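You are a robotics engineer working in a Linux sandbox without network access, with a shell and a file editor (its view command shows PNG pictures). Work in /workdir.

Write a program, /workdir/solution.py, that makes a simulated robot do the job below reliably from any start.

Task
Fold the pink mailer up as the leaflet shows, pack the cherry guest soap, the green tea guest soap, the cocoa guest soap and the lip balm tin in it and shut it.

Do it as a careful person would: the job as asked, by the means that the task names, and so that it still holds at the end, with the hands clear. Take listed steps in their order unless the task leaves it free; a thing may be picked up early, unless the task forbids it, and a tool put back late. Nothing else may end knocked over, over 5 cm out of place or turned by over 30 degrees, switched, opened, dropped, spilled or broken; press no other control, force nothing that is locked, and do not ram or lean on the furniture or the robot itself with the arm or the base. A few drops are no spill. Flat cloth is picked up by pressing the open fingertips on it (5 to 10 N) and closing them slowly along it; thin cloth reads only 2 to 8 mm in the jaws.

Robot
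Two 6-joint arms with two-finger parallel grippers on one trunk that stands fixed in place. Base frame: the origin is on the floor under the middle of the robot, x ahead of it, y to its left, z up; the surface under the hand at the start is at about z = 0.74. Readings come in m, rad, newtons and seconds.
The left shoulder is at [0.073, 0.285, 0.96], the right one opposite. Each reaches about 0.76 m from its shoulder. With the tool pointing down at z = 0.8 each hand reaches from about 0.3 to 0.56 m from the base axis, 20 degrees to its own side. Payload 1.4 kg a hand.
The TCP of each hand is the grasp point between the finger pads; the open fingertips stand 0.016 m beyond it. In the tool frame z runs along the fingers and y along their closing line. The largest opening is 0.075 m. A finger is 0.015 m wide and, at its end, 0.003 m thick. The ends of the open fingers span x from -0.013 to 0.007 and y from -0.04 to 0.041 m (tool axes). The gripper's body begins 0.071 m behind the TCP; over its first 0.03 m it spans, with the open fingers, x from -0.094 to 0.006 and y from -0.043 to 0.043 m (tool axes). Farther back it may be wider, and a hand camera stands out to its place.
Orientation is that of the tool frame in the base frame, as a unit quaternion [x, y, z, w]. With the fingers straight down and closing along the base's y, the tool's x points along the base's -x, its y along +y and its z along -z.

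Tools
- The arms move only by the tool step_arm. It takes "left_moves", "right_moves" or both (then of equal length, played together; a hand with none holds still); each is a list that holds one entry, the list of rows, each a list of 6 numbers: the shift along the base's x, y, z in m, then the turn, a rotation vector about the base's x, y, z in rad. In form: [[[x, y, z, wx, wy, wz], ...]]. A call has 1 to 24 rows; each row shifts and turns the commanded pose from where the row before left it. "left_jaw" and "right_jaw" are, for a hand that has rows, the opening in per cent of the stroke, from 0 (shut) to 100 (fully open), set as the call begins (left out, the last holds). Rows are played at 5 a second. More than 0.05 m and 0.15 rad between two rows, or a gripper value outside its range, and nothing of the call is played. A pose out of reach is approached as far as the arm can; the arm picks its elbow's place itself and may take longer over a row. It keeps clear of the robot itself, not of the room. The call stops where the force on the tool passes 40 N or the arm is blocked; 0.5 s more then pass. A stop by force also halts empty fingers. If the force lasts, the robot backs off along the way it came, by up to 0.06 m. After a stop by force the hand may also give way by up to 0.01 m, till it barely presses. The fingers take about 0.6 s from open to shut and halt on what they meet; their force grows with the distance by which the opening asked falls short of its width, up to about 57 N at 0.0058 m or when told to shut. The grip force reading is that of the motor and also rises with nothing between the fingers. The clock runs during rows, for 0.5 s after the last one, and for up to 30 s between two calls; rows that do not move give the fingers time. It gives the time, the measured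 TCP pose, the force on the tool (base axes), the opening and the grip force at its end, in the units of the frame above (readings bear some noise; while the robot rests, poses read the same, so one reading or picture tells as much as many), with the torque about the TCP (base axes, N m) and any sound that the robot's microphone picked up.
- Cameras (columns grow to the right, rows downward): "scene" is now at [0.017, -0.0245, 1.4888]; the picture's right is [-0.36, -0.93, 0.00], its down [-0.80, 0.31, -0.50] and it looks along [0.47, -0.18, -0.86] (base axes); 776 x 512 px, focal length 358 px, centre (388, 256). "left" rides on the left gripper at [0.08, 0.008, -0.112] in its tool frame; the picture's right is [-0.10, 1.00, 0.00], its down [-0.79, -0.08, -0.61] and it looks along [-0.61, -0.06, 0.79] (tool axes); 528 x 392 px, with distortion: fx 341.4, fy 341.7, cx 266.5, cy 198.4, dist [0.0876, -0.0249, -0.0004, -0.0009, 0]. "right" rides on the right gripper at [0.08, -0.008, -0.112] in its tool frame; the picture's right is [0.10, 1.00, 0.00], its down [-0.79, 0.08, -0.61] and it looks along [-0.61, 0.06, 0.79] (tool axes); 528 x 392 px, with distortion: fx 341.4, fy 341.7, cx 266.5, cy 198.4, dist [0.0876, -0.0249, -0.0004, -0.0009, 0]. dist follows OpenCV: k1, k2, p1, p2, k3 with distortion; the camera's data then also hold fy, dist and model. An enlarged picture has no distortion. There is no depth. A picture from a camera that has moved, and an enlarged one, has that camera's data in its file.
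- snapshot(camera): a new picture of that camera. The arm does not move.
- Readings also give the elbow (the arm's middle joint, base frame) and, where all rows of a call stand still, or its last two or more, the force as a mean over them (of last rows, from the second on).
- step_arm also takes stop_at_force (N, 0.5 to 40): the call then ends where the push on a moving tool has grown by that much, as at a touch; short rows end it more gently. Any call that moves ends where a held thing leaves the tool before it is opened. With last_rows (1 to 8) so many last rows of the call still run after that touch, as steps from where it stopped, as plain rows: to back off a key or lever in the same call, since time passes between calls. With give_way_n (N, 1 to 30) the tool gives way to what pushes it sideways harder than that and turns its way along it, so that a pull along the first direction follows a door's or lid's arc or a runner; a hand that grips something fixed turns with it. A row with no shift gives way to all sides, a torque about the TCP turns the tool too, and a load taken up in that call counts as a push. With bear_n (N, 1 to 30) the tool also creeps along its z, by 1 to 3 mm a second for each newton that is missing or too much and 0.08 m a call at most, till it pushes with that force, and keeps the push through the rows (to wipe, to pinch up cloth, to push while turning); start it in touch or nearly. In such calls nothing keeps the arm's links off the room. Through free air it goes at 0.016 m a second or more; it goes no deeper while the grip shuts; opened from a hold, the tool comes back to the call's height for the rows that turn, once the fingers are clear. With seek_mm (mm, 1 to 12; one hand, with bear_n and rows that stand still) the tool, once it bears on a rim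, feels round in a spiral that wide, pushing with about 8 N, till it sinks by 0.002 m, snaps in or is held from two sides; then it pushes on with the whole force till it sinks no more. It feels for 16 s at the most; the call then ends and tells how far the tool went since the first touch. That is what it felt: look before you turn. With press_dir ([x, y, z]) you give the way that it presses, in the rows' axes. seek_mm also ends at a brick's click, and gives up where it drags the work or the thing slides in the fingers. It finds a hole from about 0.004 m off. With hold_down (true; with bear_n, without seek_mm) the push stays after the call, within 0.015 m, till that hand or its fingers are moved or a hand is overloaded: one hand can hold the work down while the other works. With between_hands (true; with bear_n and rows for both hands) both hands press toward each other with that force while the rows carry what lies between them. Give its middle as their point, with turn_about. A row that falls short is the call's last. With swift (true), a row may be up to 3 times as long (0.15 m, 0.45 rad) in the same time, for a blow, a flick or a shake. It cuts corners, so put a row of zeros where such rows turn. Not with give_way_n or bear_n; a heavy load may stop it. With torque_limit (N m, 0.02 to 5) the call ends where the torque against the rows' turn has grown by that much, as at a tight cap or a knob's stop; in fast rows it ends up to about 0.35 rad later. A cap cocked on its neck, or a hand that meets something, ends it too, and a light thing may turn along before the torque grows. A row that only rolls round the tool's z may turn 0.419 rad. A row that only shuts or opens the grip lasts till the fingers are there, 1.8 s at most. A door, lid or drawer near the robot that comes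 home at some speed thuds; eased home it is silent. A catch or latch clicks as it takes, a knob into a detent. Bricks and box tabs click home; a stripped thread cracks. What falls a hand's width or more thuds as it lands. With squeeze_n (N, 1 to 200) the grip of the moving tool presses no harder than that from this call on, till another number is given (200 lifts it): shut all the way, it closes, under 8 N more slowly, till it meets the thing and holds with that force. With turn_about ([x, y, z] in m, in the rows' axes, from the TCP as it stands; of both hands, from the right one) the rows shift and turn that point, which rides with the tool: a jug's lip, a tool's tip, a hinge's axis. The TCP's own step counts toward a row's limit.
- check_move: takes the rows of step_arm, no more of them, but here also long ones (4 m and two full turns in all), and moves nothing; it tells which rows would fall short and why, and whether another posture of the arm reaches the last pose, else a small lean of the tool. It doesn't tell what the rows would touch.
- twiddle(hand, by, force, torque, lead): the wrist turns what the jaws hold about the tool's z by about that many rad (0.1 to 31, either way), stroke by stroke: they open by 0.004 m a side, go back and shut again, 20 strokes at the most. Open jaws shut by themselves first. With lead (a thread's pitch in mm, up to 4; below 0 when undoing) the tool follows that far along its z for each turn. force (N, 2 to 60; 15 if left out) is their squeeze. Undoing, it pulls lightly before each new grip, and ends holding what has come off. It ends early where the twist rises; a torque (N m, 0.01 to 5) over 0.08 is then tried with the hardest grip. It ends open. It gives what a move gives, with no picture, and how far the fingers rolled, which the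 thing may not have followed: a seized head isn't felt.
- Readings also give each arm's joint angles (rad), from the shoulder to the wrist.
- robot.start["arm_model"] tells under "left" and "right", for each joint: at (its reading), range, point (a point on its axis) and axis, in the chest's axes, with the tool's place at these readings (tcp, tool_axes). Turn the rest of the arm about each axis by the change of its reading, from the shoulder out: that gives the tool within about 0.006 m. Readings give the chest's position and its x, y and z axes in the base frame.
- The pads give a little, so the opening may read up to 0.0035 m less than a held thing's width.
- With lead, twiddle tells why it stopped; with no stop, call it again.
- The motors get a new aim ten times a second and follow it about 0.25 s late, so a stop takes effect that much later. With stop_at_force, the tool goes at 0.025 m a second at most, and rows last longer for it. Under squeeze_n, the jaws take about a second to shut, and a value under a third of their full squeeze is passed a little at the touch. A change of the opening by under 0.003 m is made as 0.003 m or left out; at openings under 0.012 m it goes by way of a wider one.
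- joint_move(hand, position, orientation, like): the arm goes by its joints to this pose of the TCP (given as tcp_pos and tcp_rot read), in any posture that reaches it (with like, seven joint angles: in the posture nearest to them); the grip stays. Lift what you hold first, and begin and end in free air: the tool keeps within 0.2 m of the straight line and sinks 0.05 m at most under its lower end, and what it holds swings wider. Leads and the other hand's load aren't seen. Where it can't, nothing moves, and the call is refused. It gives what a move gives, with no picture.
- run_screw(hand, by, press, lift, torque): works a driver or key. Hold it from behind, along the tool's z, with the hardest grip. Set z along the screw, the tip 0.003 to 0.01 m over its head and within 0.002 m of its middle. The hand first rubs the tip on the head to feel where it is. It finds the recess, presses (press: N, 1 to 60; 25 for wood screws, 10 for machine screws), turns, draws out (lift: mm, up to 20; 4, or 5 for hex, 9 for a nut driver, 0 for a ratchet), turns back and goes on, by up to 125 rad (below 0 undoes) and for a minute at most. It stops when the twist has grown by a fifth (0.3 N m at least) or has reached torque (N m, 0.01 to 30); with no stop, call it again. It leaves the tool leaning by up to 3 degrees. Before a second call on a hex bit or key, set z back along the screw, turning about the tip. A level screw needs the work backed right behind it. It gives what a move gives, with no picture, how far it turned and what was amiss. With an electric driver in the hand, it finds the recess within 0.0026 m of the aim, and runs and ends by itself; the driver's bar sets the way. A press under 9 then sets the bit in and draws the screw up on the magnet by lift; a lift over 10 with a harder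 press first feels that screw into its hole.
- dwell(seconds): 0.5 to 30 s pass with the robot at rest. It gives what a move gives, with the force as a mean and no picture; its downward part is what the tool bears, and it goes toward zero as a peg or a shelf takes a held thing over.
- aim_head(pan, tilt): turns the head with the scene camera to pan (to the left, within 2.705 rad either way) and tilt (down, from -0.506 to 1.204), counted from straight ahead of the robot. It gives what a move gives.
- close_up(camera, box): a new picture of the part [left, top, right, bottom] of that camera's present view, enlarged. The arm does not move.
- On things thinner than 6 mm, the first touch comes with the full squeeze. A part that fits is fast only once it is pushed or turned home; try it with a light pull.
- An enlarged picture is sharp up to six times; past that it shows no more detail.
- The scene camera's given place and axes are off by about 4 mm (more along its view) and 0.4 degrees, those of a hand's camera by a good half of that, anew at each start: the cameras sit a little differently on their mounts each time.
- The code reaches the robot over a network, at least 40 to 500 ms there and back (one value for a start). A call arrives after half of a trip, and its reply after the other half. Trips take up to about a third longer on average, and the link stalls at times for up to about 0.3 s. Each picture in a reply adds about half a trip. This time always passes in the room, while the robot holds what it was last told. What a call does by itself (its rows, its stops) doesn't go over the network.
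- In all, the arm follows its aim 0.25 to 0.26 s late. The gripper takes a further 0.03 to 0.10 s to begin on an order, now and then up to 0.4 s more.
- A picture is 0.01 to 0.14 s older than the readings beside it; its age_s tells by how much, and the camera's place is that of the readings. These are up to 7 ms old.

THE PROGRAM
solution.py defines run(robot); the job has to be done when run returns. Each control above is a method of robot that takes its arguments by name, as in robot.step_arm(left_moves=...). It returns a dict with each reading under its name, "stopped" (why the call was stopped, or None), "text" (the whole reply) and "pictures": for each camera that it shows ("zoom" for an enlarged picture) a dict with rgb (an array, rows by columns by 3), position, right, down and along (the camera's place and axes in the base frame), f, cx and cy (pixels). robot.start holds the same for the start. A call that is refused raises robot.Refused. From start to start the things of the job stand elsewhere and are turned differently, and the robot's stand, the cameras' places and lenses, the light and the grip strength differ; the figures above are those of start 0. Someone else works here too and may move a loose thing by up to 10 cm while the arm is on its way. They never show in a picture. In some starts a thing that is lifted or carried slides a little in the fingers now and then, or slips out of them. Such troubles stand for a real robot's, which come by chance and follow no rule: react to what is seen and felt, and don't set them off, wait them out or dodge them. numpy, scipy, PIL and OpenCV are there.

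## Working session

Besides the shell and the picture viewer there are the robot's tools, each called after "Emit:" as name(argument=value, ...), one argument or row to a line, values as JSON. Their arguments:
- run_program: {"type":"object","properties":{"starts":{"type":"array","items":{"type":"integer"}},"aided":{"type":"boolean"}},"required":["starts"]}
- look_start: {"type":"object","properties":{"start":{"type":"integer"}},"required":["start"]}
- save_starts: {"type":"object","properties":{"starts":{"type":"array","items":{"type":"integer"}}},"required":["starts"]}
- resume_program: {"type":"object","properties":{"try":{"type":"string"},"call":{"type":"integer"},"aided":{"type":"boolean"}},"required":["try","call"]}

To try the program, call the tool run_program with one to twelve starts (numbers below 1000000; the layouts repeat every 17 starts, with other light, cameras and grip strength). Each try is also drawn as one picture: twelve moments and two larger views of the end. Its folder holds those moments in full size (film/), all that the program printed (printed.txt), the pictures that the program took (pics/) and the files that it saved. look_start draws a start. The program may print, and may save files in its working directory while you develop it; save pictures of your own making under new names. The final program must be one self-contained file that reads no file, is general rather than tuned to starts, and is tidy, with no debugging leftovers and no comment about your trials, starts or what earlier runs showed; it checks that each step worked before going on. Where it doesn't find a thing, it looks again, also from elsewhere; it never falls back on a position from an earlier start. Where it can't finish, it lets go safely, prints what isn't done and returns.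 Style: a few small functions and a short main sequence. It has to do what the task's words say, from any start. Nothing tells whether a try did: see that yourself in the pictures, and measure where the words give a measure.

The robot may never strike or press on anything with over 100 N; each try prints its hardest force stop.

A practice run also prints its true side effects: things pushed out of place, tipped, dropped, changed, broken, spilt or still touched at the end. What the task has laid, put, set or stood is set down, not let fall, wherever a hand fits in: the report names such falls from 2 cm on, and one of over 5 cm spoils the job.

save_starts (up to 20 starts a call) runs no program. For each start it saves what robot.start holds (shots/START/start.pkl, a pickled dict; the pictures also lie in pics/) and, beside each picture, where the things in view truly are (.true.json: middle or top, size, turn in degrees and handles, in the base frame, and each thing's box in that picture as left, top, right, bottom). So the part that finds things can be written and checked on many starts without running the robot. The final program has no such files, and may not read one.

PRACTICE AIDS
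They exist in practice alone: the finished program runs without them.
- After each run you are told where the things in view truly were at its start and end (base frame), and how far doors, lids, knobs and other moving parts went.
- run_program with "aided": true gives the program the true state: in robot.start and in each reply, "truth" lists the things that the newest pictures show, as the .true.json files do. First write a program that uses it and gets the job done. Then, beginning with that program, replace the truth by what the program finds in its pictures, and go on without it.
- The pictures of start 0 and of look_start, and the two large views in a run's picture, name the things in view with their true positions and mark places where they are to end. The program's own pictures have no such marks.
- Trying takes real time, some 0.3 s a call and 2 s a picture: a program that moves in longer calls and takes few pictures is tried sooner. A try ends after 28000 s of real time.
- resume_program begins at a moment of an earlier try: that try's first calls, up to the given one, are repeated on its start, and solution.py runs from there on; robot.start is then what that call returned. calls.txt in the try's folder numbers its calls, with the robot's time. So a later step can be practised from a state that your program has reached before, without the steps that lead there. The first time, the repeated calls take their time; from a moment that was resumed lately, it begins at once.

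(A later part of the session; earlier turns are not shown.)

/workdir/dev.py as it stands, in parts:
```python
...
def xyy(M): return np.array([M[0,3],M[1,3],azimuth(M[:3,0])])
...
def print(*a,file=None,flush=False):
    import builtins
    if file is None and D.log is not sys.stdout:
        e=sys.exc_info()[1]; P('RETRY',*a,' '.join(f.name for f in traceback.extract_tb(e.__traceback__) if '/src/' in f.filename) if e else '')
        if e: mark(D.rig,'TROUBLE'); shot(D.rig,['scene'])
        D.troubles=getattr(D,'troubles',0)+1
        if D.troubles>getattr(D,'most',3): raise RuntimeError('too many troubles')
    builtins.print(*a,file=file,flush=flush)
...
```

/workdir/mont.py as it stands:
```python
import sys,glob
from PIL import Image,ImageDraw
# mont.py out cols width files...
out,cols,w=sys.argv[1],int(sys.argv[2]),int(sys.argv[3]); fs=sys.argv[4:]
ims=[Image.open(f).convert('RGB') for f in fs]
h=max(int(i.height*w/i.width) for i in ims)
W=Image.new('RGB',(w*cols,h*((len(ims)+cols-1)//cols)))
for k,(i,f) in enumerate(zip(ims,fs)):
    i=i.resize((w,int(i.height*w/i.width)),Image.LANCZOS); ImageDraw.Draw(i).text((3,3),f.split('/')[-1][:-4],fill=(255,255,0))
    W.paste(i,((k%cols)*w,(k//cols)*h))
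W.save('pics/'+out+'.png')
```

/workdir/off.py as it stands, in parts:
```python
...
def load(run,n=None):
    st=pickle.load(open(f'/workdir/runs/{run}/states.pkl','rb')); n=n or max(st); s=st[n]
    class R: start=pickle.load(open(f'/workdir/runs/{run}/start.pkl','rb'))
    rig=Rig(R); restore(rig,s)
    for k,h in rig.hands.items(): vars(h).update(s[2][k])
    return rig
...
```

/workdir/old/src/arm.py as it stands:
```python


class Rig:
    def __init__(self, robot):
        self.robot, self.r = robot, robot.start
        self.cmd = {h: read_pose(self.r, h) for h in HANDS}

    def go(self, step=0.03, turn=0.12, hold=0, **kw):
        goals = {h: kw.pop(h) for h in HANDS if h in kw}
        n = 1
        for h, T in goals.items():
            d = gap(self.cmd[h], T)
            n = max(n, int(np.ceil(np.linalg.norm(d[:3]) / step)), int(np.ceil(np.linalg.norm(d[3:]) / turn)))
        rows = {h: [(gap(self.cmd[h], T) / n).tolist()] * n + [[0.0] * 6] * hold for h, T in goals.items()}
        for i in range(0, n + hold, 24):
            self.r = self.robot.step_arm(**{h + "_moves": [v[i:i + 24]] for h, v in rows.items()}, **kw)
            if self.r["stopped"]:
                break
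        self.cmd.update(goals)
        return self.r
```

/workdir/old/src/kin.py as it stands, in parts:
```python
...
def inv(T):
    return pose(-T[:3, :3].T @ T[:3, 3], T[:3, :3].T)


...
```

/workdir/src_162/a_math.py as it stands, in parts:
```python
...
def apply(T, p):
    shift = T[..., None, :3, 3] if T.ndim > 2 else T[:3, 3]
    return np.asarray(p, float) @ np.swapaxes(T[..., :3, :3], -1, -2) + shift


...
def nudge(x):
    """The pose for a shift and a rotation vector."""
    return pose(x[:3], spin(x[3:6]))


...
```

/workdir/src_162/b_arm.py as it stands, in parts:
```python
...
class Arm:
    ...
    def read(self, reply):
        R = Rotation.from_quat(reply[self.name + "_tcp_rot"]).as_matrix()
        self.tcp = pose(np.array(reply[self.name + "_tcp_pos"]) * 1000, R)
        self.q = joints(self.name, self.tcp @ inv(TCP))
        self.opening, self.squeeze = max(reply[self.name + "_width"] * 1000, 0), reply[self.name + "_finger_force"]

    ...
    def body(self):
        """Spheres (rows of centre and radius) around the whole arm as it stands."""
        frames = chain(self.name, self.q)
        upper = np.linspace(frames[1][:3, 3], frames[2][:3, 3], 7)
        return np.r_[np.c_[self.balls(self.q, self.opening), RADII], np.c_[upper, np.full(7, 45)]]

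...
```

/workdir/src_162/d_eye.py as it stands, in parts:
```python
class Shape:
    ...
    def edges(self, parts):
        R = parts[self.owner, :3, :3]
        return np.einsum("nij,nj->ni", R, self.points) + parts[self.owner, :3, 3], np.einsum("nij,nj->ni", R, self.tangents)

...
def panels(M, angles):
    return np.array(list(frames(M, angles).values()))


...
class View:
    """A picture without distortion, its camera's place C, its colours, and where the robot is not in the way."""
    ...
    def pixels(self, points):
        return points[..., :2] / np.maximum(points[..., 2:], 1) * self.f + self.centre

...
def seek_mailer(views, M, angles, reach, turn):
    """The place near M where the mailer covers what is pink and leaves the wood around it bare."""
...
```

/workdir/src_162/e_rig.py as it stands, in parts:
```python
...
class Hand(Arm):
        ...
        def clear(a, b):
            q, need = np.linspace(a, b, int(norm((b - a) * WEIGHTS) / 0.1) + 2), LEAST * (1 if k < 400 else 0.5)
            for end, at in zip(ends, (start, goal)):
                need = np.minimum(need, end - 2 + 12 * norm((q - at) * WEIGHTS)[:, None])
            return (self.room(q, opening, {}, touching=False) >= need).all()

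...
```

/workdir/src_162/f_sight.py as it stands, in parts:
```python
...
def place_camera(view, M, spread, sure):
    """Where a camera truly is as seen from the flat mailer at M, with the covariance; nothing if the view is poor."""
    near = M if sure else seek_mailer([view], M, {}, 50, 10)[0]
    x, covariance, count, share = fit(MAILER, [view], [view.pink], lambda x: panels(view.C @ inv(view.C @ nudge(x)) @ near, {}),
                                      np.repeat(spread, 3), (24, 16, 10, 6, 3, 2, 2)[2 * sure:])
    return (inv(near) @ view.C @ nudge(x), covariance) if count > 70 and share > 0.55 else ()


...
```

```bash
cd /workdir; python3 mont.py m 2 800 runs/162_start21/pics/005_zoom.png runs/162_start21/pics/006_zoom.png runs/162_start21/pics/064_zoom.png runs/162_start21/pics/065_zoom.png; cat runs/162_start21/pics/006_zoom.json
```

```text
{"position": [-0.1029, -0.9238, 1.8167], "right": [0.8968, -0.4424, 0.0], "down": [-0.3096, -0.6276, -0.7144], "along": [0.316, 0.6407, -0.6998], "f": 1500.5, "cx": 252.5, "cy": 151.5, "age_s": 0.028}
```

View /workdir/pics/m.png

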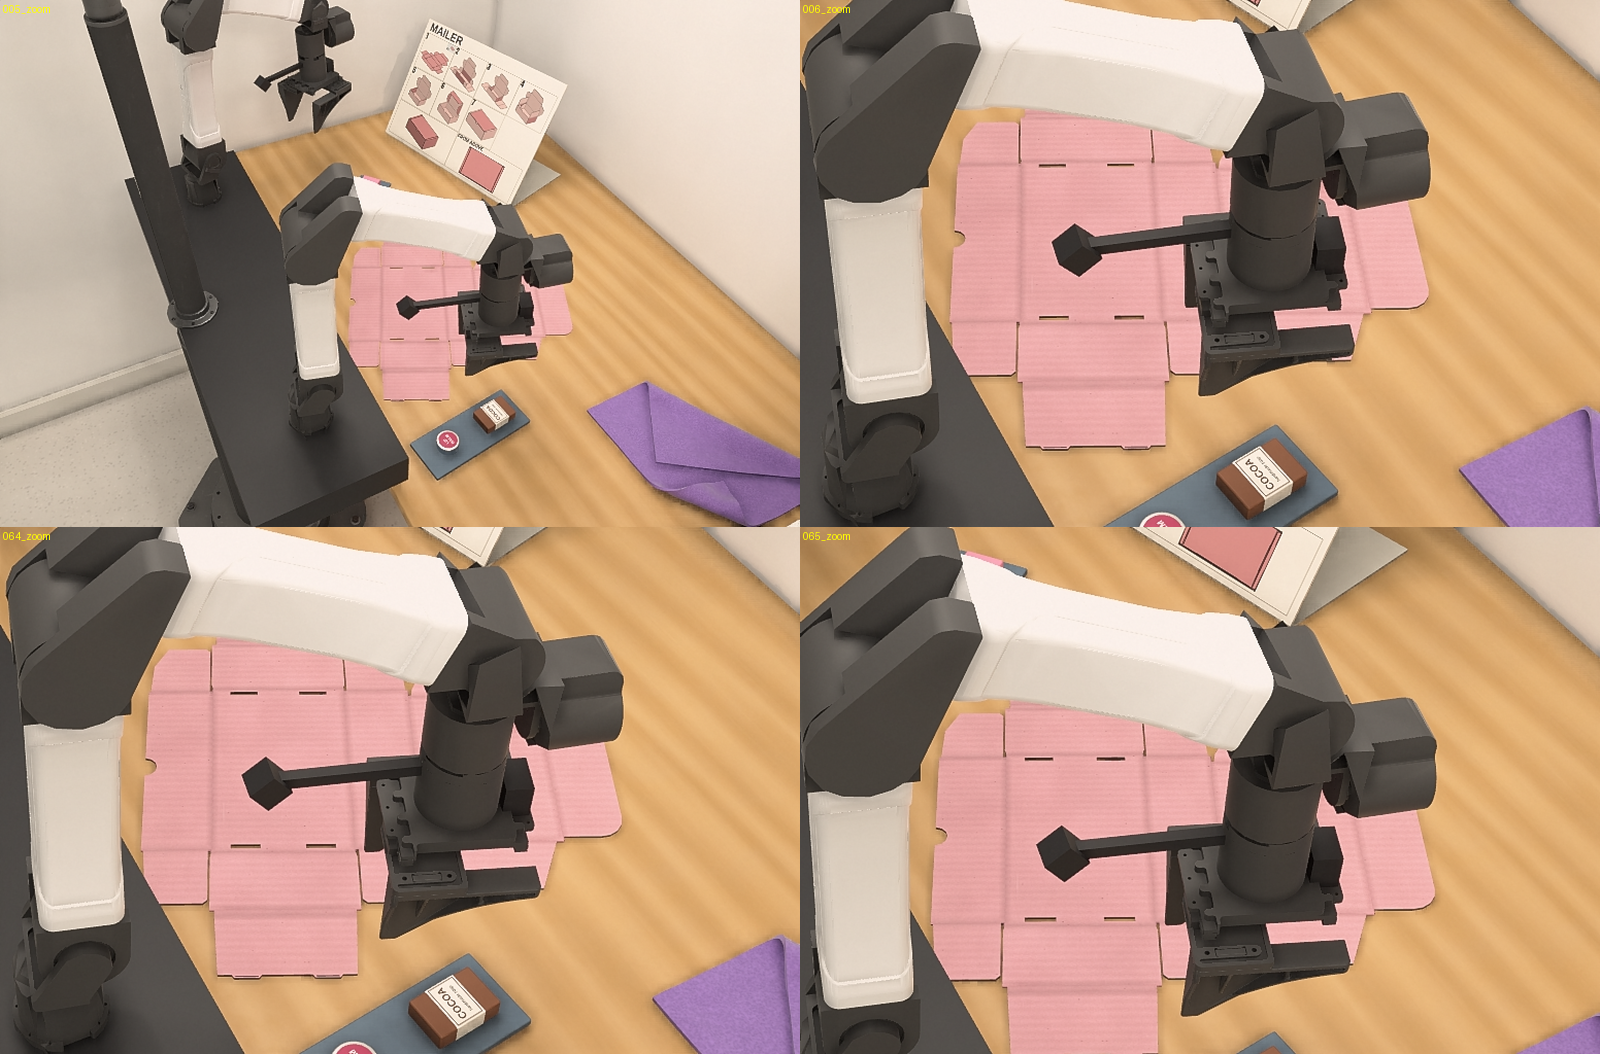

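```bash
cd /workdir; python3 mont.py m2 2 800 runs/162_start21/pics/000_scene.png runs/162_start21/f053s.png; cat runs/162_start21/pics/000_scene.json; head -70 runs/162_start21/calls.txt | cut -c1-150
```

```text
{"position": [-0.1029, -0.9238, 1.8167], "right": [0.8968, -0.4424, 0.0], "down": [-0.3096, -0.6276, -0.7144], "along": [0.316, 0.6407, -0.6998], "f": 703.4, "cx": 388.0, "cy": 256.0, "age_s": 0.056}1 0.1 s close_up
2 0.2 s close_up
3 1.9 s step_arm
4 3.4 s step_arm
5 3.5 s close_up
6 4.2 s close_up
7 6.1 s step_arm
8 6.2 s close_up
9 8.2 s step_arm
10 8.3 s close_up
11 10.6 s step_arm
12 10.7 s close_up
13 13.1 s step_arm
14 13.2 s close_up
15 15.2 s step_arm
16 15.3 s close_up
17 19.8 s step_arm
18 21.6 s step_arm
19 21.7 s close_up
20 23.4 s step_arm
21 23.5 s close_up
22 25.3 s step_arm
23 26.1 s joint_move
24 26.1 s close_up
25 28.5 s step_arm
26 28.6 s close_up
27 32.8 s step_arm
28 35.2 s step_arm
29 35.3 s close_up
30 38.0 s step_arm
31 40.5 s step_arm
32 40.6 s close_up
33 44.4 s step_arm
34 44.5 s close_up
35 47.2 s step_arm
36 47.3 s close_up
37 49.1 s step_arm
38 49.2 s close_up
39 51.3 s step_arm
40 51.4 s close_up
41 53.5 s step_arm
42 58.0 s step_arm
43 58.1 s close_up
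44 60.6 s step_arm
45 60.7 s close_up
46 63.0 s step_arm
47 63.1 s close_up
48 67.6 s step_arm
49 67.7 s close_up
50 71.2 s step_arm
51 71.3 s close_up
52 75.1 s step_arm
53 75.2 s close_up
54 78.1 s close_up
55 79.2 s step_arm
56 80.2 s step_arm
57 80.3 s close_up
58 80.5 s close_up
59 81.5 s step_arm
60 82.5 s step_arm
61 82.6 s close_up
62 83.3 s close_up
63 85.9 s step_arm
64 86.0 s close_up
65 88.4 s step_arm
66 88.5 s close_up
67 90.6 s step_arm
68 90.7 s close_up
69 93.2 s step_arm
70 93.3 s close_up
```

```bash
cd /workdir; python3 - <<'E'
import json,glob,pickle,numpy as np
for s in sorted(glob.glob('shots/*/start.pkl'),key=lambda p:int(p.split('/')[1])):
    p=pickle.load(open(s,'rb'))['pictures']['scene']
    print(s.split('/')[1],np.round(p['position'],2),np.round(p['along'],2),round(p['f']),p['rgb'].shape[:2],end=' | ')
    if int(s.split('/')[1])%2: print()
E
for r in runs/162_start*/; do echo $r $(python3 -c "import json;d=json.load(open('$r/pics/000_scene.json'));print(d['position'],d['f'])"); done; grep -n "park\|overview" src/*.py
```

```text
0 [ 0.02 -0.02  1.49] [ 0.47 -0.18 -0.86] 358 (512, 776) | 1 [ 0.09 -0.03  2.17] [ 0.32  0.08 -0.94] 703 (512, 776) | 
2 [ 0.01 -0.    1.48] [ 0.4  -0.01 -0.92] 324 (512, 776) | 3 [-0.03 -0.98  1.74] [ 0.37  0.63 -0.68] 702 (512, 776) | 
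4 [ 0.2  -1.38  2.01] [ 0.07  0.75 -0.65] 703 (512, 776) | 5 [-0.14 -1.    1.12] [ 0.48  0.84 -0.25] 703 (512, 776) | 
6 [ 0.46 -0.83  1.59] [ 0.03  0.66 -0.75] 542 (512, 776) | 7 [ 0.02 -0.    1.48] [ 0.42 -0.01 -0.91] 401 (512, 776) | 
8 [ 0.11 -0.29  1.87] [ 0.2   0.24 -0.95] 402 (512, 776) | 9 [ 0.24 -0.65  1.64] [ 0.23  0.55 -0.8 ] 482 (512, 776) | 
10 [ 0.02 -0.02  1.49] [ 0.53 -0.12 -0.84] 376 (512, 776) | 11 [0.17 0.28 1.85] [ 0.22 -0.13 -0.97] 567 (512, 776) | 
12 [-0.62 -0.73  1.41] [ 0.75  0.52 -0.4 ] 703 (512, 776) | 13 [ 0.02 -0.35  2.18] [ 0.24  0.17 -0.96] 578 (512, 776) | 
14 [-0.03 -0.81  1.08] [ 0.5   0.83 -0.25] 703 (512, 776) | 15 [0.27 0.2  1.85] [ 0.14 -0.13 -0.98] 553 (512, 776) | 
16 [0.25 0.26 1.87] [ 0.28 -0.25 -0.93] 610 (512, 776) | 100 [ 0.16 -0.7   1.49] [ 0.29  0.66 -0.69] 514 (512, 776) | 101 [-0.47 -1.44  1.32] [ 0.55  0.79 -0.28] 703 (512, 776) | 
102 [-0.14 -0.86  1.11] [ 0.67  0.69 -0.28] 703 (512, 776) | 103 [0.11 0.27 2.17] [ 0.28 -0.07 -0.96] 703 (512, 776) | 
104 [-0.09 -0.23  2.21] [ 0.31  0.14 -0.94] 636 (512, 776) | 105 [ 0.18 -0.12  1.85] [ 0.27  0.01 -0.96] 629 (512, 776) | 
106 [ 0.26 -1.44  1.93] [ 0.03  0.79 -0.61] 703 (512, 776) | 107 [ 0.07 -0.16  1.91] [ 0.29  0.06 -0.96] 587 (512, 776) | 
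108 [ 0.6  -0.82  1.69] [-0.08  0.61 -0.79] 584 (512, 776) | 109 [-0.03  0.04  2.24] [ 0.26  0.01 -0.97] 703 (512, 776) | 
110 [ 0.15 -0.09  1.92] [ 0.24  0.05 -0.97] 600 (512, 776) | 111 [-0.06 -1.28  1.99] [ 0.28  0.7  -0.66] 703 (512, 776) | 
112 [0.24 0.06 1.86] [ 0.22 -0.06 -0.97] 577 (512, 776) | 113 [0.01 0.35 2.16] [ 0.31 -0.14 -0.94] 703 (512, 776) | 
114 [ 0.02 -0.    1.49] [ 0.51 -0.01 -0.86] 343 (512, 776) | 115 [ 0.13 -0.32  1.84] [ 0.18  0.2  -0.96] 383 (512, 776) | 
116 [ 0.23 -0.15  1.86] [ 0.24  0.08 -0.97] 521 (512, 776) | 117 [ 0.18 -0.3   1.88] [ 0.33  0.23 -0.92] 553 (512, 776) | 
118 [ 0.18 -0.26  1.84] [ 0.36  0.14 -0.92] 556 (512, 776) | 119 [ 0.05 -0.23  2.2 ] [ 0.32  0.06 -0.95] 703 (512, 776) | 
120 [-0.06 -0.41  1.99] [ 0.4   0.39 -0.83] 682 (512, 776) | 121 [0.08 0.04 1.92] [ 0.23 -0.01 -0.97] 608 (512, 776) | 
122 [-0.07 -1.22  2.08] [ 0.29  0.64 -0.71] 703 (512, 776) | 123 [ 0.38 -0.89  1.41] [-0.14  0.8  -0.59] 688 (512, 776) | 
124 [ 0.07 -0.22  1.9 ] [ 0.29  0.11 -0.95] 512 (512, 776) | 125 [ 0.57 -0.9   1.52] [-0.1   0.72 -0.69] 583 (512, 776) | 
126 [ 0.08 -0.13  1.89] [ 0.26  0.09 -0.96] 492 (512, 776) | 127 [ 0.   -0.25  2.22] [ 0.26  0.14 -0.96] 606 (512, 776) | 
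128 [ 0.26 -0.93  1.88] [ 0.13  0.62 -0.77] 657 (512, 776) | 129 [-0.85 -1.18  2.25] [ 0.59  0.52 -0.62] 703 (512, 776) | 
130 [0.14 0.19 1.86] [ 0.28 -0.09 -0.96] 594 (512, 776) | 131 [0.13 0.27 1.9 ] [ 0.19 -0.1  -0.98] 570 (512, 776) | 
132 [-0.   -0.23  2.19] [ 0.27  0.07 -0.96] 703 (512, 776) | 133 [-0.09 -1.25  1.95] [ 0.29  0.71 -0.64] 703 (512, 776) | 
134 [ 0.18 -0.99  1.71] [ 0.19  0.72 -0.67] 703 (512, 776) | 135 [0.07 0.19 2.23] [ 0.32 -0.14 -0.94] 703 (512, 776) | 
136 [ 0.22 -0.09  1.89] [ 0.25 -0.02 -0.97] 616 (512, 776) | 137 [0.1  0.56 1.7 ] [ 0.44 -0.42 -0.8 ] 596 (512, 776) | 
138 [-0.02  0.04  1.89] [ 0.32 -0.02 -0.95] 599 (512, 776) | 139 [ 0.18 -0.22  1.88] [ 0.29  0.15 -0.94] 588 (512, 776) | 
140 [ 0.18 -1.36  2.03] [ 0.09  0.74 -0.66] 703 (512, 776) | 141 [ 0.02 -0.01  1.48] [ 0.43 -0.06 -0.9 ] 307 (512, 776) | 
142 [ 0.3  -0.93  1.43] [ 0.2   0.76 -0.62] 582 (512, 776) | 143 [-0.02 -0.03  1.87] [ 0.34  0.04 -0.94] 651 (512, 776) | 
144 [-0.03 -0.38  2.18] [ 0.27  0.25 -0.93] 577 (512, 776) | 145 [ 0.1 -1.4  1.9] [ 0.19  0.77 -0.62] 703 (512, 776) | 
146 [0.12 0.16 2.18] [ 0.28 -0.11 -0.95] 703 (512, 776) | 147 [0.16 0.3  1.85] [ 0.22 -0.15 -0.96] 567 (512, 776) | 
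148 [-0.33 -0.56  1.27] [ 0.73  0.55 -0.42] 703 (512, 776) | 149 [ 0.02 -0.02  1.49] [ 0.45 -0.16 -0.88] 297 (512, 776) | 
150 [-0.41 -1.4   1.38] [ 0.49  0.81 -0.32] 703 (512, 776) | 151 [ 0.06 -0.13  2.16] [ 0.3   0.12 -0.95] 698 (512, 776) | 
152 [ 0.07 -0.61  1.73] [ 0.41  0.5  -0.76] 612 (512, 776) | 153 [ 0.13 -0.21  1.86] [ 0.34  0.04 -0.94] 641 (512, 776) | 
154 [0.25 0.1  1.86] [ 0.25 -0.02 -0.97] 585 (512, 776) | 155 [0.08 0.05 1.92] [ 0.23 -0.01 -0.97] 604 (512, 776) | 
156 [-0.06 -1.39  1.89] [ 0.28  0.74 -0.61] 703 (512, 776) | 157 [ 0.18 -1.13  1.66] [ 0.09  0.79 -0.6 ] 703 (512, 776) | 
158 [-0.08 -0.92  1.28] [ 0.42  0.79 -0.45] 703 (512, 776) | 159 [ 0.37 -1.41  2.06] [ 0.08  0.72 -0.69] 703 (512, 776) | 
runs/162_start12/ [-0.6154, -0.7258, 1.4069] 703.4
runs/162_start16/ [0.2503, 0.2591, 1.8672] 609.5
runs/162_start19/ [-0.0642, 0.2879, 2.2249] 703.4
runs/162_start204/ [-0.3589, -1.1349, 2.0559] 703.4
runs/162_start205/ [0.0873, -0.0457, 2.1627] 703.4
runs/162_start21/ [-0.1029, -0.9238, 1.8167] 703.4
runs/162_start24/ [0.1036, 0.0905, 1.9114] 649.9
runs/162_start25/ [-0.1224, -0.3, 2.1717] 669.6
runs/162_start27/ [0.0854, -0.6452, 1.6591] 450.8
runs/162_start28/ [0.0161, 0.0019, 1.4837] 373.1
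runs/162_start32/ [0.2732, -0.1807, 1.8463] 461.5
runs/162_start6/ [0.4593, -0.8324, 1.5941] 541.9
src/e_rig.py:214:            self.mate.park()
src/e_rig.py:286:    def park(self):
src/f_sight.py:23:def overview(rig):
src/f_sight.py:97:    hand.park()
src/f_sight.py:107:        hand.park()
src/f_sight.py:109:    before = overview(rig)
src/f_sight.py:111:    after = overview(rig)
src/f_sight.py:186:        if track(rig, [view, overview(rig)], {hand.own(name): doubt for name, doubt in loose.items()}):
src/f_sight.py:198:        if not track(rig, [look(rig, hand), overview(rig)]):
src/g_moves.py:130:    if not track(rig, [*(look(rig, hand) for hand in hands), overview(rig)]):
src/h_walls.py:77:    hand.park()
src/h_walls.py:94:    hand.mate.park()
src/h_walls.py:160:    track(rig, [look(rig, hand), overview(rig)], {"back": 10, "front": 10})
src/i_sides.py:80:        track(rig, [look(rig, hand), overview(rig)], {"back": 5})
src/i_sides.py:118:    track(hand.rig, [look(hand.rig, hand), overview(hand.rig)], {hand.own("outer"): 25})
src/k_lid.py:96:            hand.park()
src/k_lid.py:101:    closer.mate.park()
src/z_main.py:34:    hand.mate.park()
src/z_main.py:73:                hand.park()
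```

```bash
cd /workdir; cat > t9.py <<'E'
exec(open('dev.py').read())
import json
from PIL import Image
R='runs/162_start21/'
st=pickle.load(open(R+'states.pkl','rb'))
class Rb: start=pickle.load(open(R+'start.pkl','rb'))
rig=Rig(Rb); s=st[53]
vars(rig).update(s[0])
for n,h in rig.hands.items(): vars(h).update(s[2][n])
def pic(n):
    p=json.load(open(R+f'pics/{n:03d}_zoom.json')); p['rgb']=np.array(Image.open(R+f'pics/{n:03d}_zoom.png').convert('RGB')); return p
balls=np.concatenate([h.body() for h in rig.hands.values()])
print(xyy(rig.M))
f0=fit
def fit(*a):
    r=f0(*a); print('  fit',r[0][:3],np.degrees(r[0][3:]),r[2],round(r[3],2)); return r
for n in (6,56,65):
  try:
    v=View(pic(n),rig.scene,balls); print(n,v.C[:3,3]); r=place_camera(v,rig.M,(12,0.012),False)
    if r: print(xyy(inv(r[0])))
    cv2.imwrite(f'pics/v{n}.png',np.uint8(np.dstack([v.wood,v.clear,v.pink])*255))
  except FileNotFoundError as e: print(e)
E
ls runs/162_start21/pics | sed -n 40,70p | tr '\n' ' '; python3 t9.py
```

```text
043_zoom.png 045_zoom.json 045_zoom.png 048_zoom.json 048_zoom.png 052_zoom.json 052_zoom.png 054_zoom.json 054_zoom.png 056_zoom.json 056_zoom.png 059_zoom.json 059_zoom.png 062_zoom.json 062_zoom.png 064_zoom.json 064_zoom.png 065_zoom.json 065_zoom.png 069_zoom.json 069_zoom.png 070_zoom.json 070_zoom.png 073_zoom.json 073_zoom.png 074_zoom.json 074_zoom.png 077_zoom.json 077_zoom.png 080_zoom.json 080_zoom.png [370.  -61.5 -25.5]
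6 [-102.9 -923.8 1816.7]
  fit [-14.1  -6.2  -6.5] [-0.1  1.1  1.7] 102 0.43
56 [-102.9 -923.8 1816.7]
  fit [10.1 -5.9 -0.8] [ 0.4  0.8 -0.1] 15 0.07
65 [-102.9 -923.8 1816.7]
  fit [-8.9 -2.6 -5.4] [-0.1  0.9  1. ] 101 0.46
```

```bash
cd /workdir; cat >> t9.py <<'E'
for n in (6,65):
    v=View(pic(n),rig.scene,balls)
    M=seek_mailer([v],rig.M,{},50,10)[0]; print(xyy(M),xyy(rig.M))
    im=v.picture['rgb'][...,::-1].copy(); im=np.uint8(im*(0.5+0.5*v.clear[...,None]))
    x,cov,count,share=f0(MAILER,[v],[v.pink],lambda x: panels(v.C @ inv(v.C @ nudge(x)) @ M, {}),np.repeat((12,0.012),3),(24,16,10,6,3,2,2))
    im=cv2.resize(im,None,fx=2,fy=2)
    for p in v.pixels(apply(inv(v.C@nudge(x)),MAILER.edges(panels(M,{}))[0])): cv2.circle(im,np.int32(2*p),1,(255,0,0),-1)
    cv2.imwrite(f'pics/v{n}.png',im)
E
python3 t9.py; python3 mont.py m 2 900 pics/v6.png pics/v65.png
```

```text
[370.  -61.5 -25.5]
6 [-102.9 -923.8 1816.7]
  fit [-14.1  -6.2  -6.5] [-0.1  1.1  1.7] 102 0.43
56 [-102.9 -923.8 1816.7]
  fit [10.1 -5.9 -0.8] [ 0.4  0.8 -0.1] 15 0.07
65 [-102.9 -923.8 1816.7]
  fit [-8.9 -2.6 -5.4] [-0.1  0.9  1. ] 101 0.46
[368.4 -56.1 -27.9] [370.  -61.5 -25.5]
[367.2 -58.  -27.1] [370.  -61.5 -25.5]
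```

View /workdir/pics/m.png

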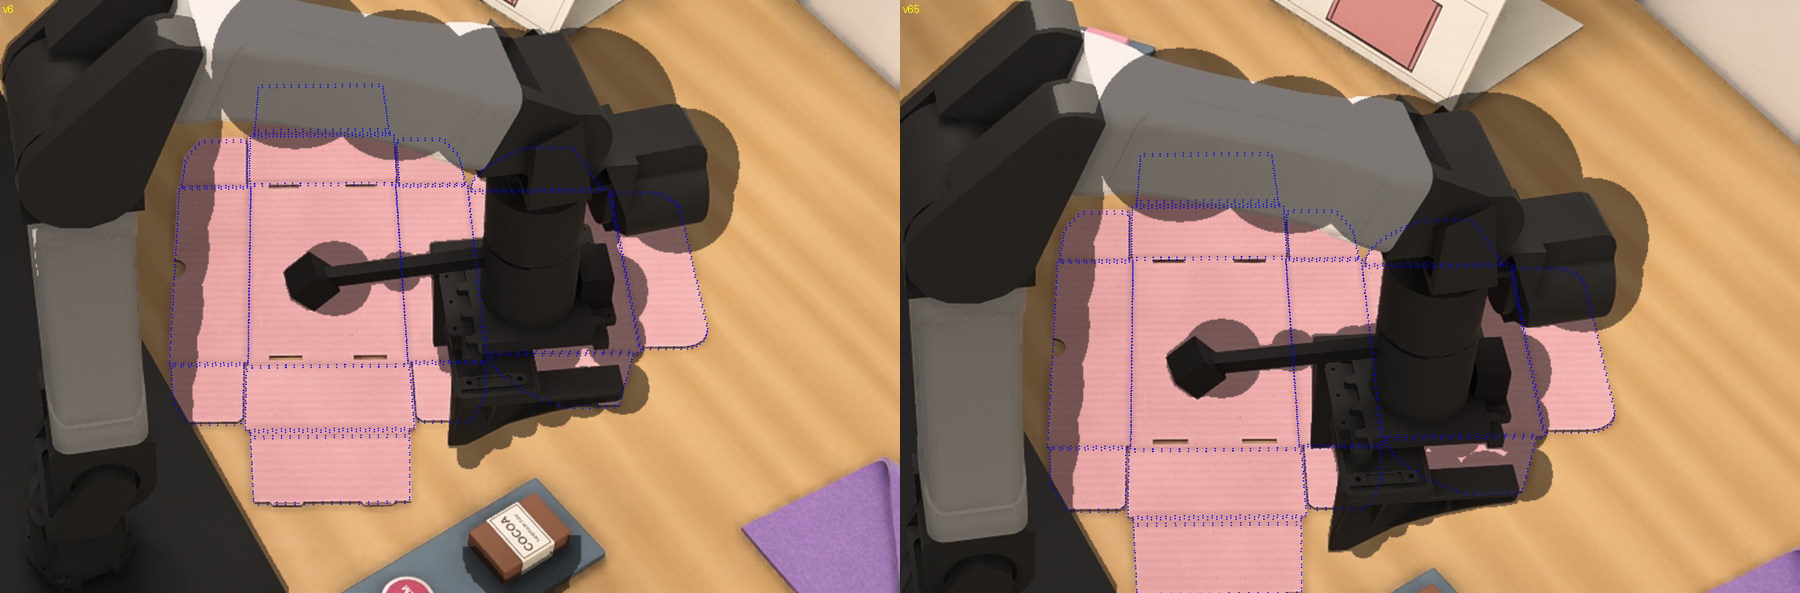

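```bash
cd /workdir; cat > t8.py <<'E'
exec(open('dev.py').read())
for R in sorted(glob.glob('runs/162_start*/')):
    st=pickle.load(open(R+'states.pkl','rb')); k=sorted(st)[1]; s=st[k]
    print(R,k,*[f"{n} {abs(s[2][n]['errors']/ERRORS).max():.1f}@{abs(s[2][n]['errors']/ERRORS).argmax()} foot {s[2][n]['errors'][12:15]}" for n in s[2]])
E
python3 t8.py; grep -v "^   choose\|^   sweep" runs/162_start6/log.txt | awk '/=== .* lock/{f=1} f' | cut -c1-210 | head -120
```

```text
runs/162_start12/ 51 left 1.3@3 foot [ 3.8  2.7 -4.7] right 2.5@16 foot [-3.8 -2.7 -0.6]
runs/162_start16/ 52 left 2.5@15 foot [ 7.1  2.  -2.7] right 1.5@5 foot [-7.1 -2.  -0.9]
runs/162_start19/ 54 left 1.1@15 foot [ 5.6 -1.6 -3.5] right 2.1@16 foot [-5.6  1.6 -1.8]
runs/162_start204/ 51 left 0.9@15 foot [-5.6  3.4  0.9] right 1.2@15 foot [ 5.6 -3.4  0.8]
runs/162_start205/ 51 left 1.1@16 foot [ 5.  -0.7 -1.9] right 1.7@8 foot [-5.   0.7  2.7]
runs/162_start21/ 53 left 1.6@16 foot [ 4.9  2.4 -2.1] right 1.3@3 foot [-4.9 -2.4 -0.3]
runs/162_start24/ 54 left 1.2@8 foot [ 0.8  1.6 -0.3] right 2.5@16 foot [-0.8 -1.6 -2.1]
runs/162_start25/ 51 left 1.6@4 foot [ 5.2  0.9 -2.6] right 1.4@1 foot [-5.2 -0.9 -3.7]
runs/162_start27/ 50 left 2.1@5 foot [ 4.6 -1.4 -2.2] right 0.8@8 foot [-4.6  1.4 -1.8]
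runs/162_start28/ 52 left 1.5@16 foot [-1.7  2.4 -1.2] right 2.7@16 foot [ 1.7 -2.4 -3.5]
runs/162_start32/ 50 left 1.9@16 foot [ 2.1 -4.4  1.2] right 1.6@8 foot [-2.1  4.4  1. ]
runs/162_start6/ 51 left 1.5@15 foot [-1.1 -0.6 -0.1] right 1.9@8 foot [1.1 0.6 2.1]
=== 261 lock left t=379 real=868
262 lock/squeeze_wall l[49 97 40]P[1 -0 -1]w16.7/38 lt=48
263 lock/squeeze_wall l[49 98 40]P[1 -0 -1]w13.3/34 lt=54 lbe=90 M[439 -159 -10 0]
264 lock/squeeze_wall l[50 95 41]P[-1 0 0]w23.1/1 li=114 lt=42
265 lock/squeeze_wall l[51 96 40]P[3 -2 -5]w23.1/1 
266 lock/squeeze_wall l[50 99 39]P[4 -2 -5]w9.2/24 li=123 lt=55
267 lock/press l[50 101 36]P[3 -1 -10]w8.8/22 li=120 lt=60
268 lock/press l[49 103 33]P[4 -1 -15]w8.8/23 
   STOPPED l q[47 52 93 -14 32 24] aim[47 61 96 -0 28 26] ["left joints allow a turn about the tool's z of", 'stopped in row 13 (left hand)']
269 lock/press l[53 102 39]P[0 0 0]w9.2/24  STOP stopped in row 13 (left hand): the arm was blocked; the commanded pose is now the measured one
270 lock/press l[51 103 35]P[3 -0 -11]w9.2/24 
   STOPPED l q[47 52 92 -13 32 25] aim[47 59 96 -2 28 26] r q[11 33 143 -46 18 16] aim[12 36 145 -36 16 15] ["left joints allow a turn about the tool's z of", "right joints allow a turn about the tool's z of", 
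271 lock/press l[54 100 39]P[0 0 0]w9.2/23  M[441 -161 -10 0] STOP stopped in row 12 (left hand): the arm was blocked; the commanded pose is now the measured one
272 lock/press l[52 101 35]P[2 -0 -10]w8.8/23 
   STOPPED l q[47 52 92 -14 32 24] aim[47 58 95 -4 29 26] r q[11 33 143 -46 18 16] aim[12 36 145 -36 16 15] ["left joints allow a turn about the tool's z of", "right joints allow a turn about the tool's z of", 
273 lock/press l[55 98 40]P[0 0 0]w8.8/23  M[442 -163 -10 1] STOP stopped in row 7 (left hand): the arm was blocked; the commanded pose is now the measured one
274 lock/press l[53 99 35]P[2 0 -9]w8.8/22 
275 lock/press l[52 100 34]P[2 0 -11]w8.8/23 
   STOPPED l q[47 53 92 -15 33 24] aim[47 61 97 -1 28 26] ["left joints allow a turn about the tool's z of", 'stopped in row 21 (left hand)']
276 lock/press l[55 99 38]P[0 0 0]w9.2/24 rfe=88 STOP stopped in row 21 (left hand): the arm was blocked; the commanded pose is now the measured one
277 lock/press l[54 99 35]P[3 -0 -10]w9.2/23 
278 lock/press l[52 101 32]P[5 -1 -17]w9.2/26 
   LAG 0.17
   STOPPED l q[47 53 92 -14 33 24] aim[47 61 96 -0 28 26] ["left joints allow a turn about the tool's z of", 'stopped in row 10 (left hand)']
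279 lock/press l[56 98 38]P[0 0 0]w9.2/24 rbe=90 M[443 -165 -10 0] STOP stopped in row 10 (left hand): the arm was blocked; the commanded pose is now the measured one
280 lock/press l[54 98 34]P[3 -0 -11]w9.2/23 
   STOPPED l q[47 53 91 -14 33 24] aim[47 60 96 -2 28 26] r q[10 33 142 -46 19 16] aim[12 36 145 -36 16 15] ["left joints allow a turn about the tool's z of", "right joints allow a turn about the tool's z of", 
281 lock/press l[57 97 39]P[0 0 0]w9.2/24  STOP stopped in row 13 (left hand): the arm was blocked; the commanded pose is now the measured one
282 lock/press l[55 97 35]P[2 -0 -10]w8.8/22 
   STOPPED l q[47 53 91 -14 32 24] aim[47 59 95 -4 29 26] r q[10 33 142 -46 19 16] aim[12 36 145 -36 16 15] ["left joints allow a turn about the tool's z of", "right joints allow a turn about the tool's z of", 
283 lock/press l[58 95 40]P[0 0 0]w8.8/22 rfe=90 M[445 -168 -10 1] STOP stopped in row 8 (left hand): the arm was blocked; the commanded pose is now the measured one
284 lock/press l[56 95 35]P[2 0 -10]w8.8/22  M[443 -167 -10 0]
   STOPPED l q[47 53 91 -15 31 24] aim[47 58 94 -6 29 25] r q[10 33 142 -46 19 16] aim[12 36 145 -36 16 15] ["left joints allow a turn about the tool's z of", "right joints allow a turn about the tool's z of", 
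285 lock/press l[59 93 40]P[0 0 0]w8.8/22  M[445 -169 -10 1] STOP stopped in row 3 (left hand): the arm was blocked; the commanded pose is now the measured one
RETRY Trouble: stopped in row 3 (left hand): the arm was blocked; the commanded pose is now the measured one. attempt fold_box fold_side lock press go play play play play require
=== 285 TROUBLE t=465 real=1111
287 let_go/withdraw l[58 93 39]P[0 -0 0]w8.8/22 
288 let_go/withdraw l[58 92 39]P[-0 0 1]w39.8/0 li=106 lt=49 M[443 -168 -10 0]
289 let_go/withdraw l[51 95 99]P[-1 0 2]w39.8/0 lfe=86 li=72 lt=35 lo=52 M[442 -166 -9 0]
291 park/travel l[-216 478 184]P[0 0 4]w39.8/0 F=82
292 clear_hands/press_down r[46 103 18]P[-8 -0 -0]w2.0/59 
=== 292 take_stock t=475 real=1135
   OFF l [ 0.4  0.8 -1.9 -1.1 -0.2  2.1]
293 view_from/travel l[-71 145 201]P[1 -2 0]w39.8/0 rfe=92 M[440 -165 -9 0]
   RENEW l view_from/travel [ 0.4  0.8 -1.9 -1.1 -0.2  2.1] [ 0.3  0.3 -0.7 -0.5 -0.1  0.6] 
296 track  323/0.63 313/0.63 313/0.63 moved [4 -6 0] err [-0.6 -0.9  0.4] lfe86(86) li56(72) lt52(35) lo50(52) F73(82) lbe85(90) rfe90(92) ro1(1) rbe88(91) lw10(1) L2(1) rw3(1) T2(-0) 
=== 296 hold_box right t=478 real=1147
   place l [451 -159 -8] -> [451 -159 -8] 2.5 [33 147 26 99] [30 108 10 99] rim 55
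297 hold_box/press_down r[41 98 17]P[2 -0 -12]w2.0/59 rbe=91
300 track  302/0.61 moved [-0 0 0] err [-0.8 -1.7  0.5] li56(72) lt51(35) F73(82) lw9(1) 
301 hold_box/press_down r[41 98 17]P[2 -0 -12]w2.0/58 
304 track  230/0.64 moved [2 1 -1] err [ 1.2 -1.2 -0.2] li56(72) lt50(34) F74(82) lbe84(90) lw10(1) 
305 fold_side/regain_flap l[37 135 68]P[1 -1 -1] 
306 fold_side/close_wall l[44 84 67]P[4 -4 -5] lfe=87 lo=79
307 fold_side/close_wall l[43 84 66]P[2 -4 -3]w61.9/1 lfe=89 lo=86
308 fold_side/close_wall l[44 82 61]P[2 -2 -3]w54.1/0 lo=89
309 fold_side/close_wall l[46 85 51]P[1 -1 -2]w50.0/0 li=78 lt=37 lo=86
310 fold_side/close_wall l[47 86 43]P[3 -3 -4]w45.2/1 li=87 lt=40
311 fold_side/close_wall l[46 88 33]P[1 -1 -3]w40.5/1 li=97 lt=43
312 fold_side/close_wall l[45 90 29]P[-1 1 -0]w35.4/1 li=102 lt=46 lo=88
313 fold_side/close_wall l[45 92 26]P[-2 1 1]w27.5/0 li=110 lt=48
314 fold_side/close_wall l[44 100 25]P[-2 1 1]w8.8/10 li=121 lt=58 lo=90
=== 314 lock left t=502 real=1205
315 lock/press l[44 102 23]P[2 0 -7]w8.8/9 li=118 lt=62 rfe=90
316 lock/press l[43 102 22]P[2 1 -10]w8.8/10 li=115 lt=65
   STOPPED l q[46 53 88 -7 26 27] aim[46 62 93 3 25 26] ["left joints allow a turn about the tool's z of", 'stopped in row 13 (left hand)']
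317 lock/press l[47 102 26]P[0 0 0]w9.2/10 li=111 lt=69 STOP stopped in row 13 (left hand): the arm was blocked; the commanded pose is now the measured one
318 lock/press l[45 102 23]P[2 1 -8]w8.8/10 
   STOPPED l q[46 54 88 -7 27 27] aim[46 61 92 1 26 26] r q[10 33 142 -46 18 16] aim[10 36 144 -36 16 15] ["left joints allow a turn about the tool's z of", "right joints allow a turn about the tool's z of", 's
319 lock/press l[48 101 27]P[0 0 0]w9.2/11 li=109 lt=71 M[442 -165 -8 0] STOP stopped in row 10 (left hand): the arm was blocked; the commanded pose is now the measured one
320 lock/press l[46 103 23]P[1 1 -8]w9.2/10 
321 lock/press l[45 103 22]P[2 1 -10]w9.2/11 
   STOPPED l q[46 54 88 -8 27 26] aim[46 62 93 2 26 26] ["left joints allow a turn about the tool's z of", 'stopped in row 16 (left hand)']
322 lock/press l[49 102 26]P[0 0 0]w9.2/11 li=99 lt=81 STOP stopped in row 16 (left hand): the arm was blocked; the commanded pose is now the measured one [click, click]
323 lock/press l[47 102 23]P[2 1 -8]w9.2/12 
   STOPPED l q[46 54 88 -8 27 26] aim[46 61 93 0 26 26] r q[10 33 142 -46 18 15] aim[10 36 144 -36 16 15] ["left joints allow a turn about the tool's z of", "right joints allow a turn about the tool's z of", 's
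324 lock/press l[50 101 27]P[0 0 0]w9.2/12  STOP stopped in row 11 (left hand): the arm was blocked; the commanded pose is now the measured one
325 lock/press l[48 102 23]P[2 1 -8]w9.2/11 
326 lock/press l[47 102 22]P[2 1 -10]w9.2/11 
   LAG 0.16
   STOPPED l q[46 54 88 -8 27 26] aim[46 62 93 2 26 26] ["left joints allow a turn about the tool's z of", 'stopped in row 15 (left hand)']
327 lock/press l[50 101 26]P[0 0 0]w9.2/11 li=98 lt=83 STOP stopped in row 15 (left hand): the arm was blocked; the commanded pose is now the measured one
328 lock/press l[48 101 23]P[2 1 -9]w9.2/11 
   LAG 0.16
   STOPPED l q[46 54 88 -8 27 26] aim[46 61 93 0 26 26] r q[10 34 142 -46 18 15] aim[10 36 144 -36 16 15] ["left joints allow a turn about the tool's z of", "right joints allow a turn about the tool's z of", 's
329 lock/press l[51 100 27]P[0 0 0]w9.2/11  M[444 -167 -8 0] STOP stopped in row 11 (left hand): the arm was blocked; the commanded pose is now the measured one
330 lock/press l[50 102 24]P[1 1 -7]w9.2/12 
   LAG 0.16
   STOPPED l q[46 54 88 -8 27 26] aim[46 60 92 -1 27 26] r q[10 34 142 -47 18 15] aim[10 36 144 -36 16 15] ["left joints allow a turn about the tool's z of", "right joints allow a turn about the tool's z of", '
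331 lock/press l[53 100 28]P[0 0 0]w9.2/11  STOP stopped in row 7 (left hand): the arm was blocked; the commanded pose is now the measured one
332 lock/press l[49 101 23]P[1 1 -8]w9.2/11 
   LAG 0.16
333 lock/press l[49 101 23]P[1 1 -9]w9.2/11 
   LAG 0.16
   STOPPED l q[46 54 88 -10 27 26] aim[46 62 93 5 24 26] ["left joints allow a turn about the tool's z of", 'stopped in row 24 (left hand)']
334 lock/press l[52 98 26]P[0 0 0]w15.3/0 li=91 lt=88 STOP stopped in row 24 (left hand): the arm was blocked; the commanded pose is now the measured one
335 lock/press l[49 99 22]P[1 0 -9]w15.0/0 
   STOPPED l q[46 55 87 -8 27 26] aim[46 61 93 3 24 26] r q[10 34 142 -46 18 16] aim[10 36 144 -36 16 15] ["left joints allow a turn about the tool's z of", "right joints allow a turn about the tool's z of", 's
336 lock/press l[52 98 26]P[0 0 0]w15.3/1  STOP stopped in row 24 (left hand): the arm was blocked; the commanded pose is now the measured one
337 lock/press l[50 100 22]P[0 0 -8]w15.0/0 
   STOPPED l q[46 55 87 -9 27 26] aim[46 60 92 1 25 26] r q[10 33 142 -46 18 15] aim[10 36 144 -36 16 15] ["left joints allow a turn about the tool's z of", "right joints allow a turn about the tool's z of", 's
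338 lock/press l[53 96 28]P[0 0 0]w15.3/0  STOP stopped in row 8 (left hand): the arm was blocked; the commanded pose is now the measured one
339 lock/press l[51 98 23]P[0 0 -9]w15.3/0 
   STOPPED l q[46 54 88 -10 27 26] aim[46 59 91 -0 25 26] r q[10 34 142 -46 18 16] aim[10 36 144 -36 16 15] ["left joints allow a turn about the tool's z of", "right joints allow a turn about the tool's z of", 
340 lock/press l[54 96 28]P[0 0 0]w15.3/0  STOP stopped in row 4 (left hand): the arm was blocked; the commanded pose is now the measured one
RETRY Trouble: stopped in row 4 (left hand): the arm was blocked; the commanded pose is now the measured one. attempt fold_box fold_side lock press go play play play play require
=== 340 TROUBLE t=611 real=1505
342 let_go/withdraw l[54 96 28]P[0 -0 -0]w15.3/0 
343 let_go/withdraw l[54 96 28]P[0 -0 -0]w40.1/0 
344 let_go/withdraw l[46 101 88]P[-0 -0 1]w40.1/0 
345 park/travel l[-53 273 132]P[-1 -1 3]w40.1/0 F=86 B=87
   OFF l [ 0.6 -1.6 -0.1  0.4 -0.6  1.5]
   RENEW l park/travel [ 0.6 -1.6 -0.1  0.4 -0.6  1.5] [ 0.3 -0.4 -0.1  0.4 -0.4  0.2] 
348 clear_hands/press_down r[43 101 17]P[-4 -0 -6]w2.0/59 
=== 348 take_stock t=621 real=1529
351 track  297/0.69 moved [2 -5 0] err [-0.5 -3.  -0. ] lfe85(90) li56(90) lt50(89) lo88(90) F74(86) lbe78(90) rfe91(89) ro2(1) rbe90(91) lw5(1) L3(1) rw1(1) T-0(-0) 
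=== 351 hold_box right t=623 real=1539
   place l [455 -163 -8] -> [455 -163 -8] 2.4 [33 152 26 99] [31 111 10 99] rim 55
352 hold_box/press_down r[40 98 17]P[2 0 -13]w2.0/58 
   LAG 0.16
```

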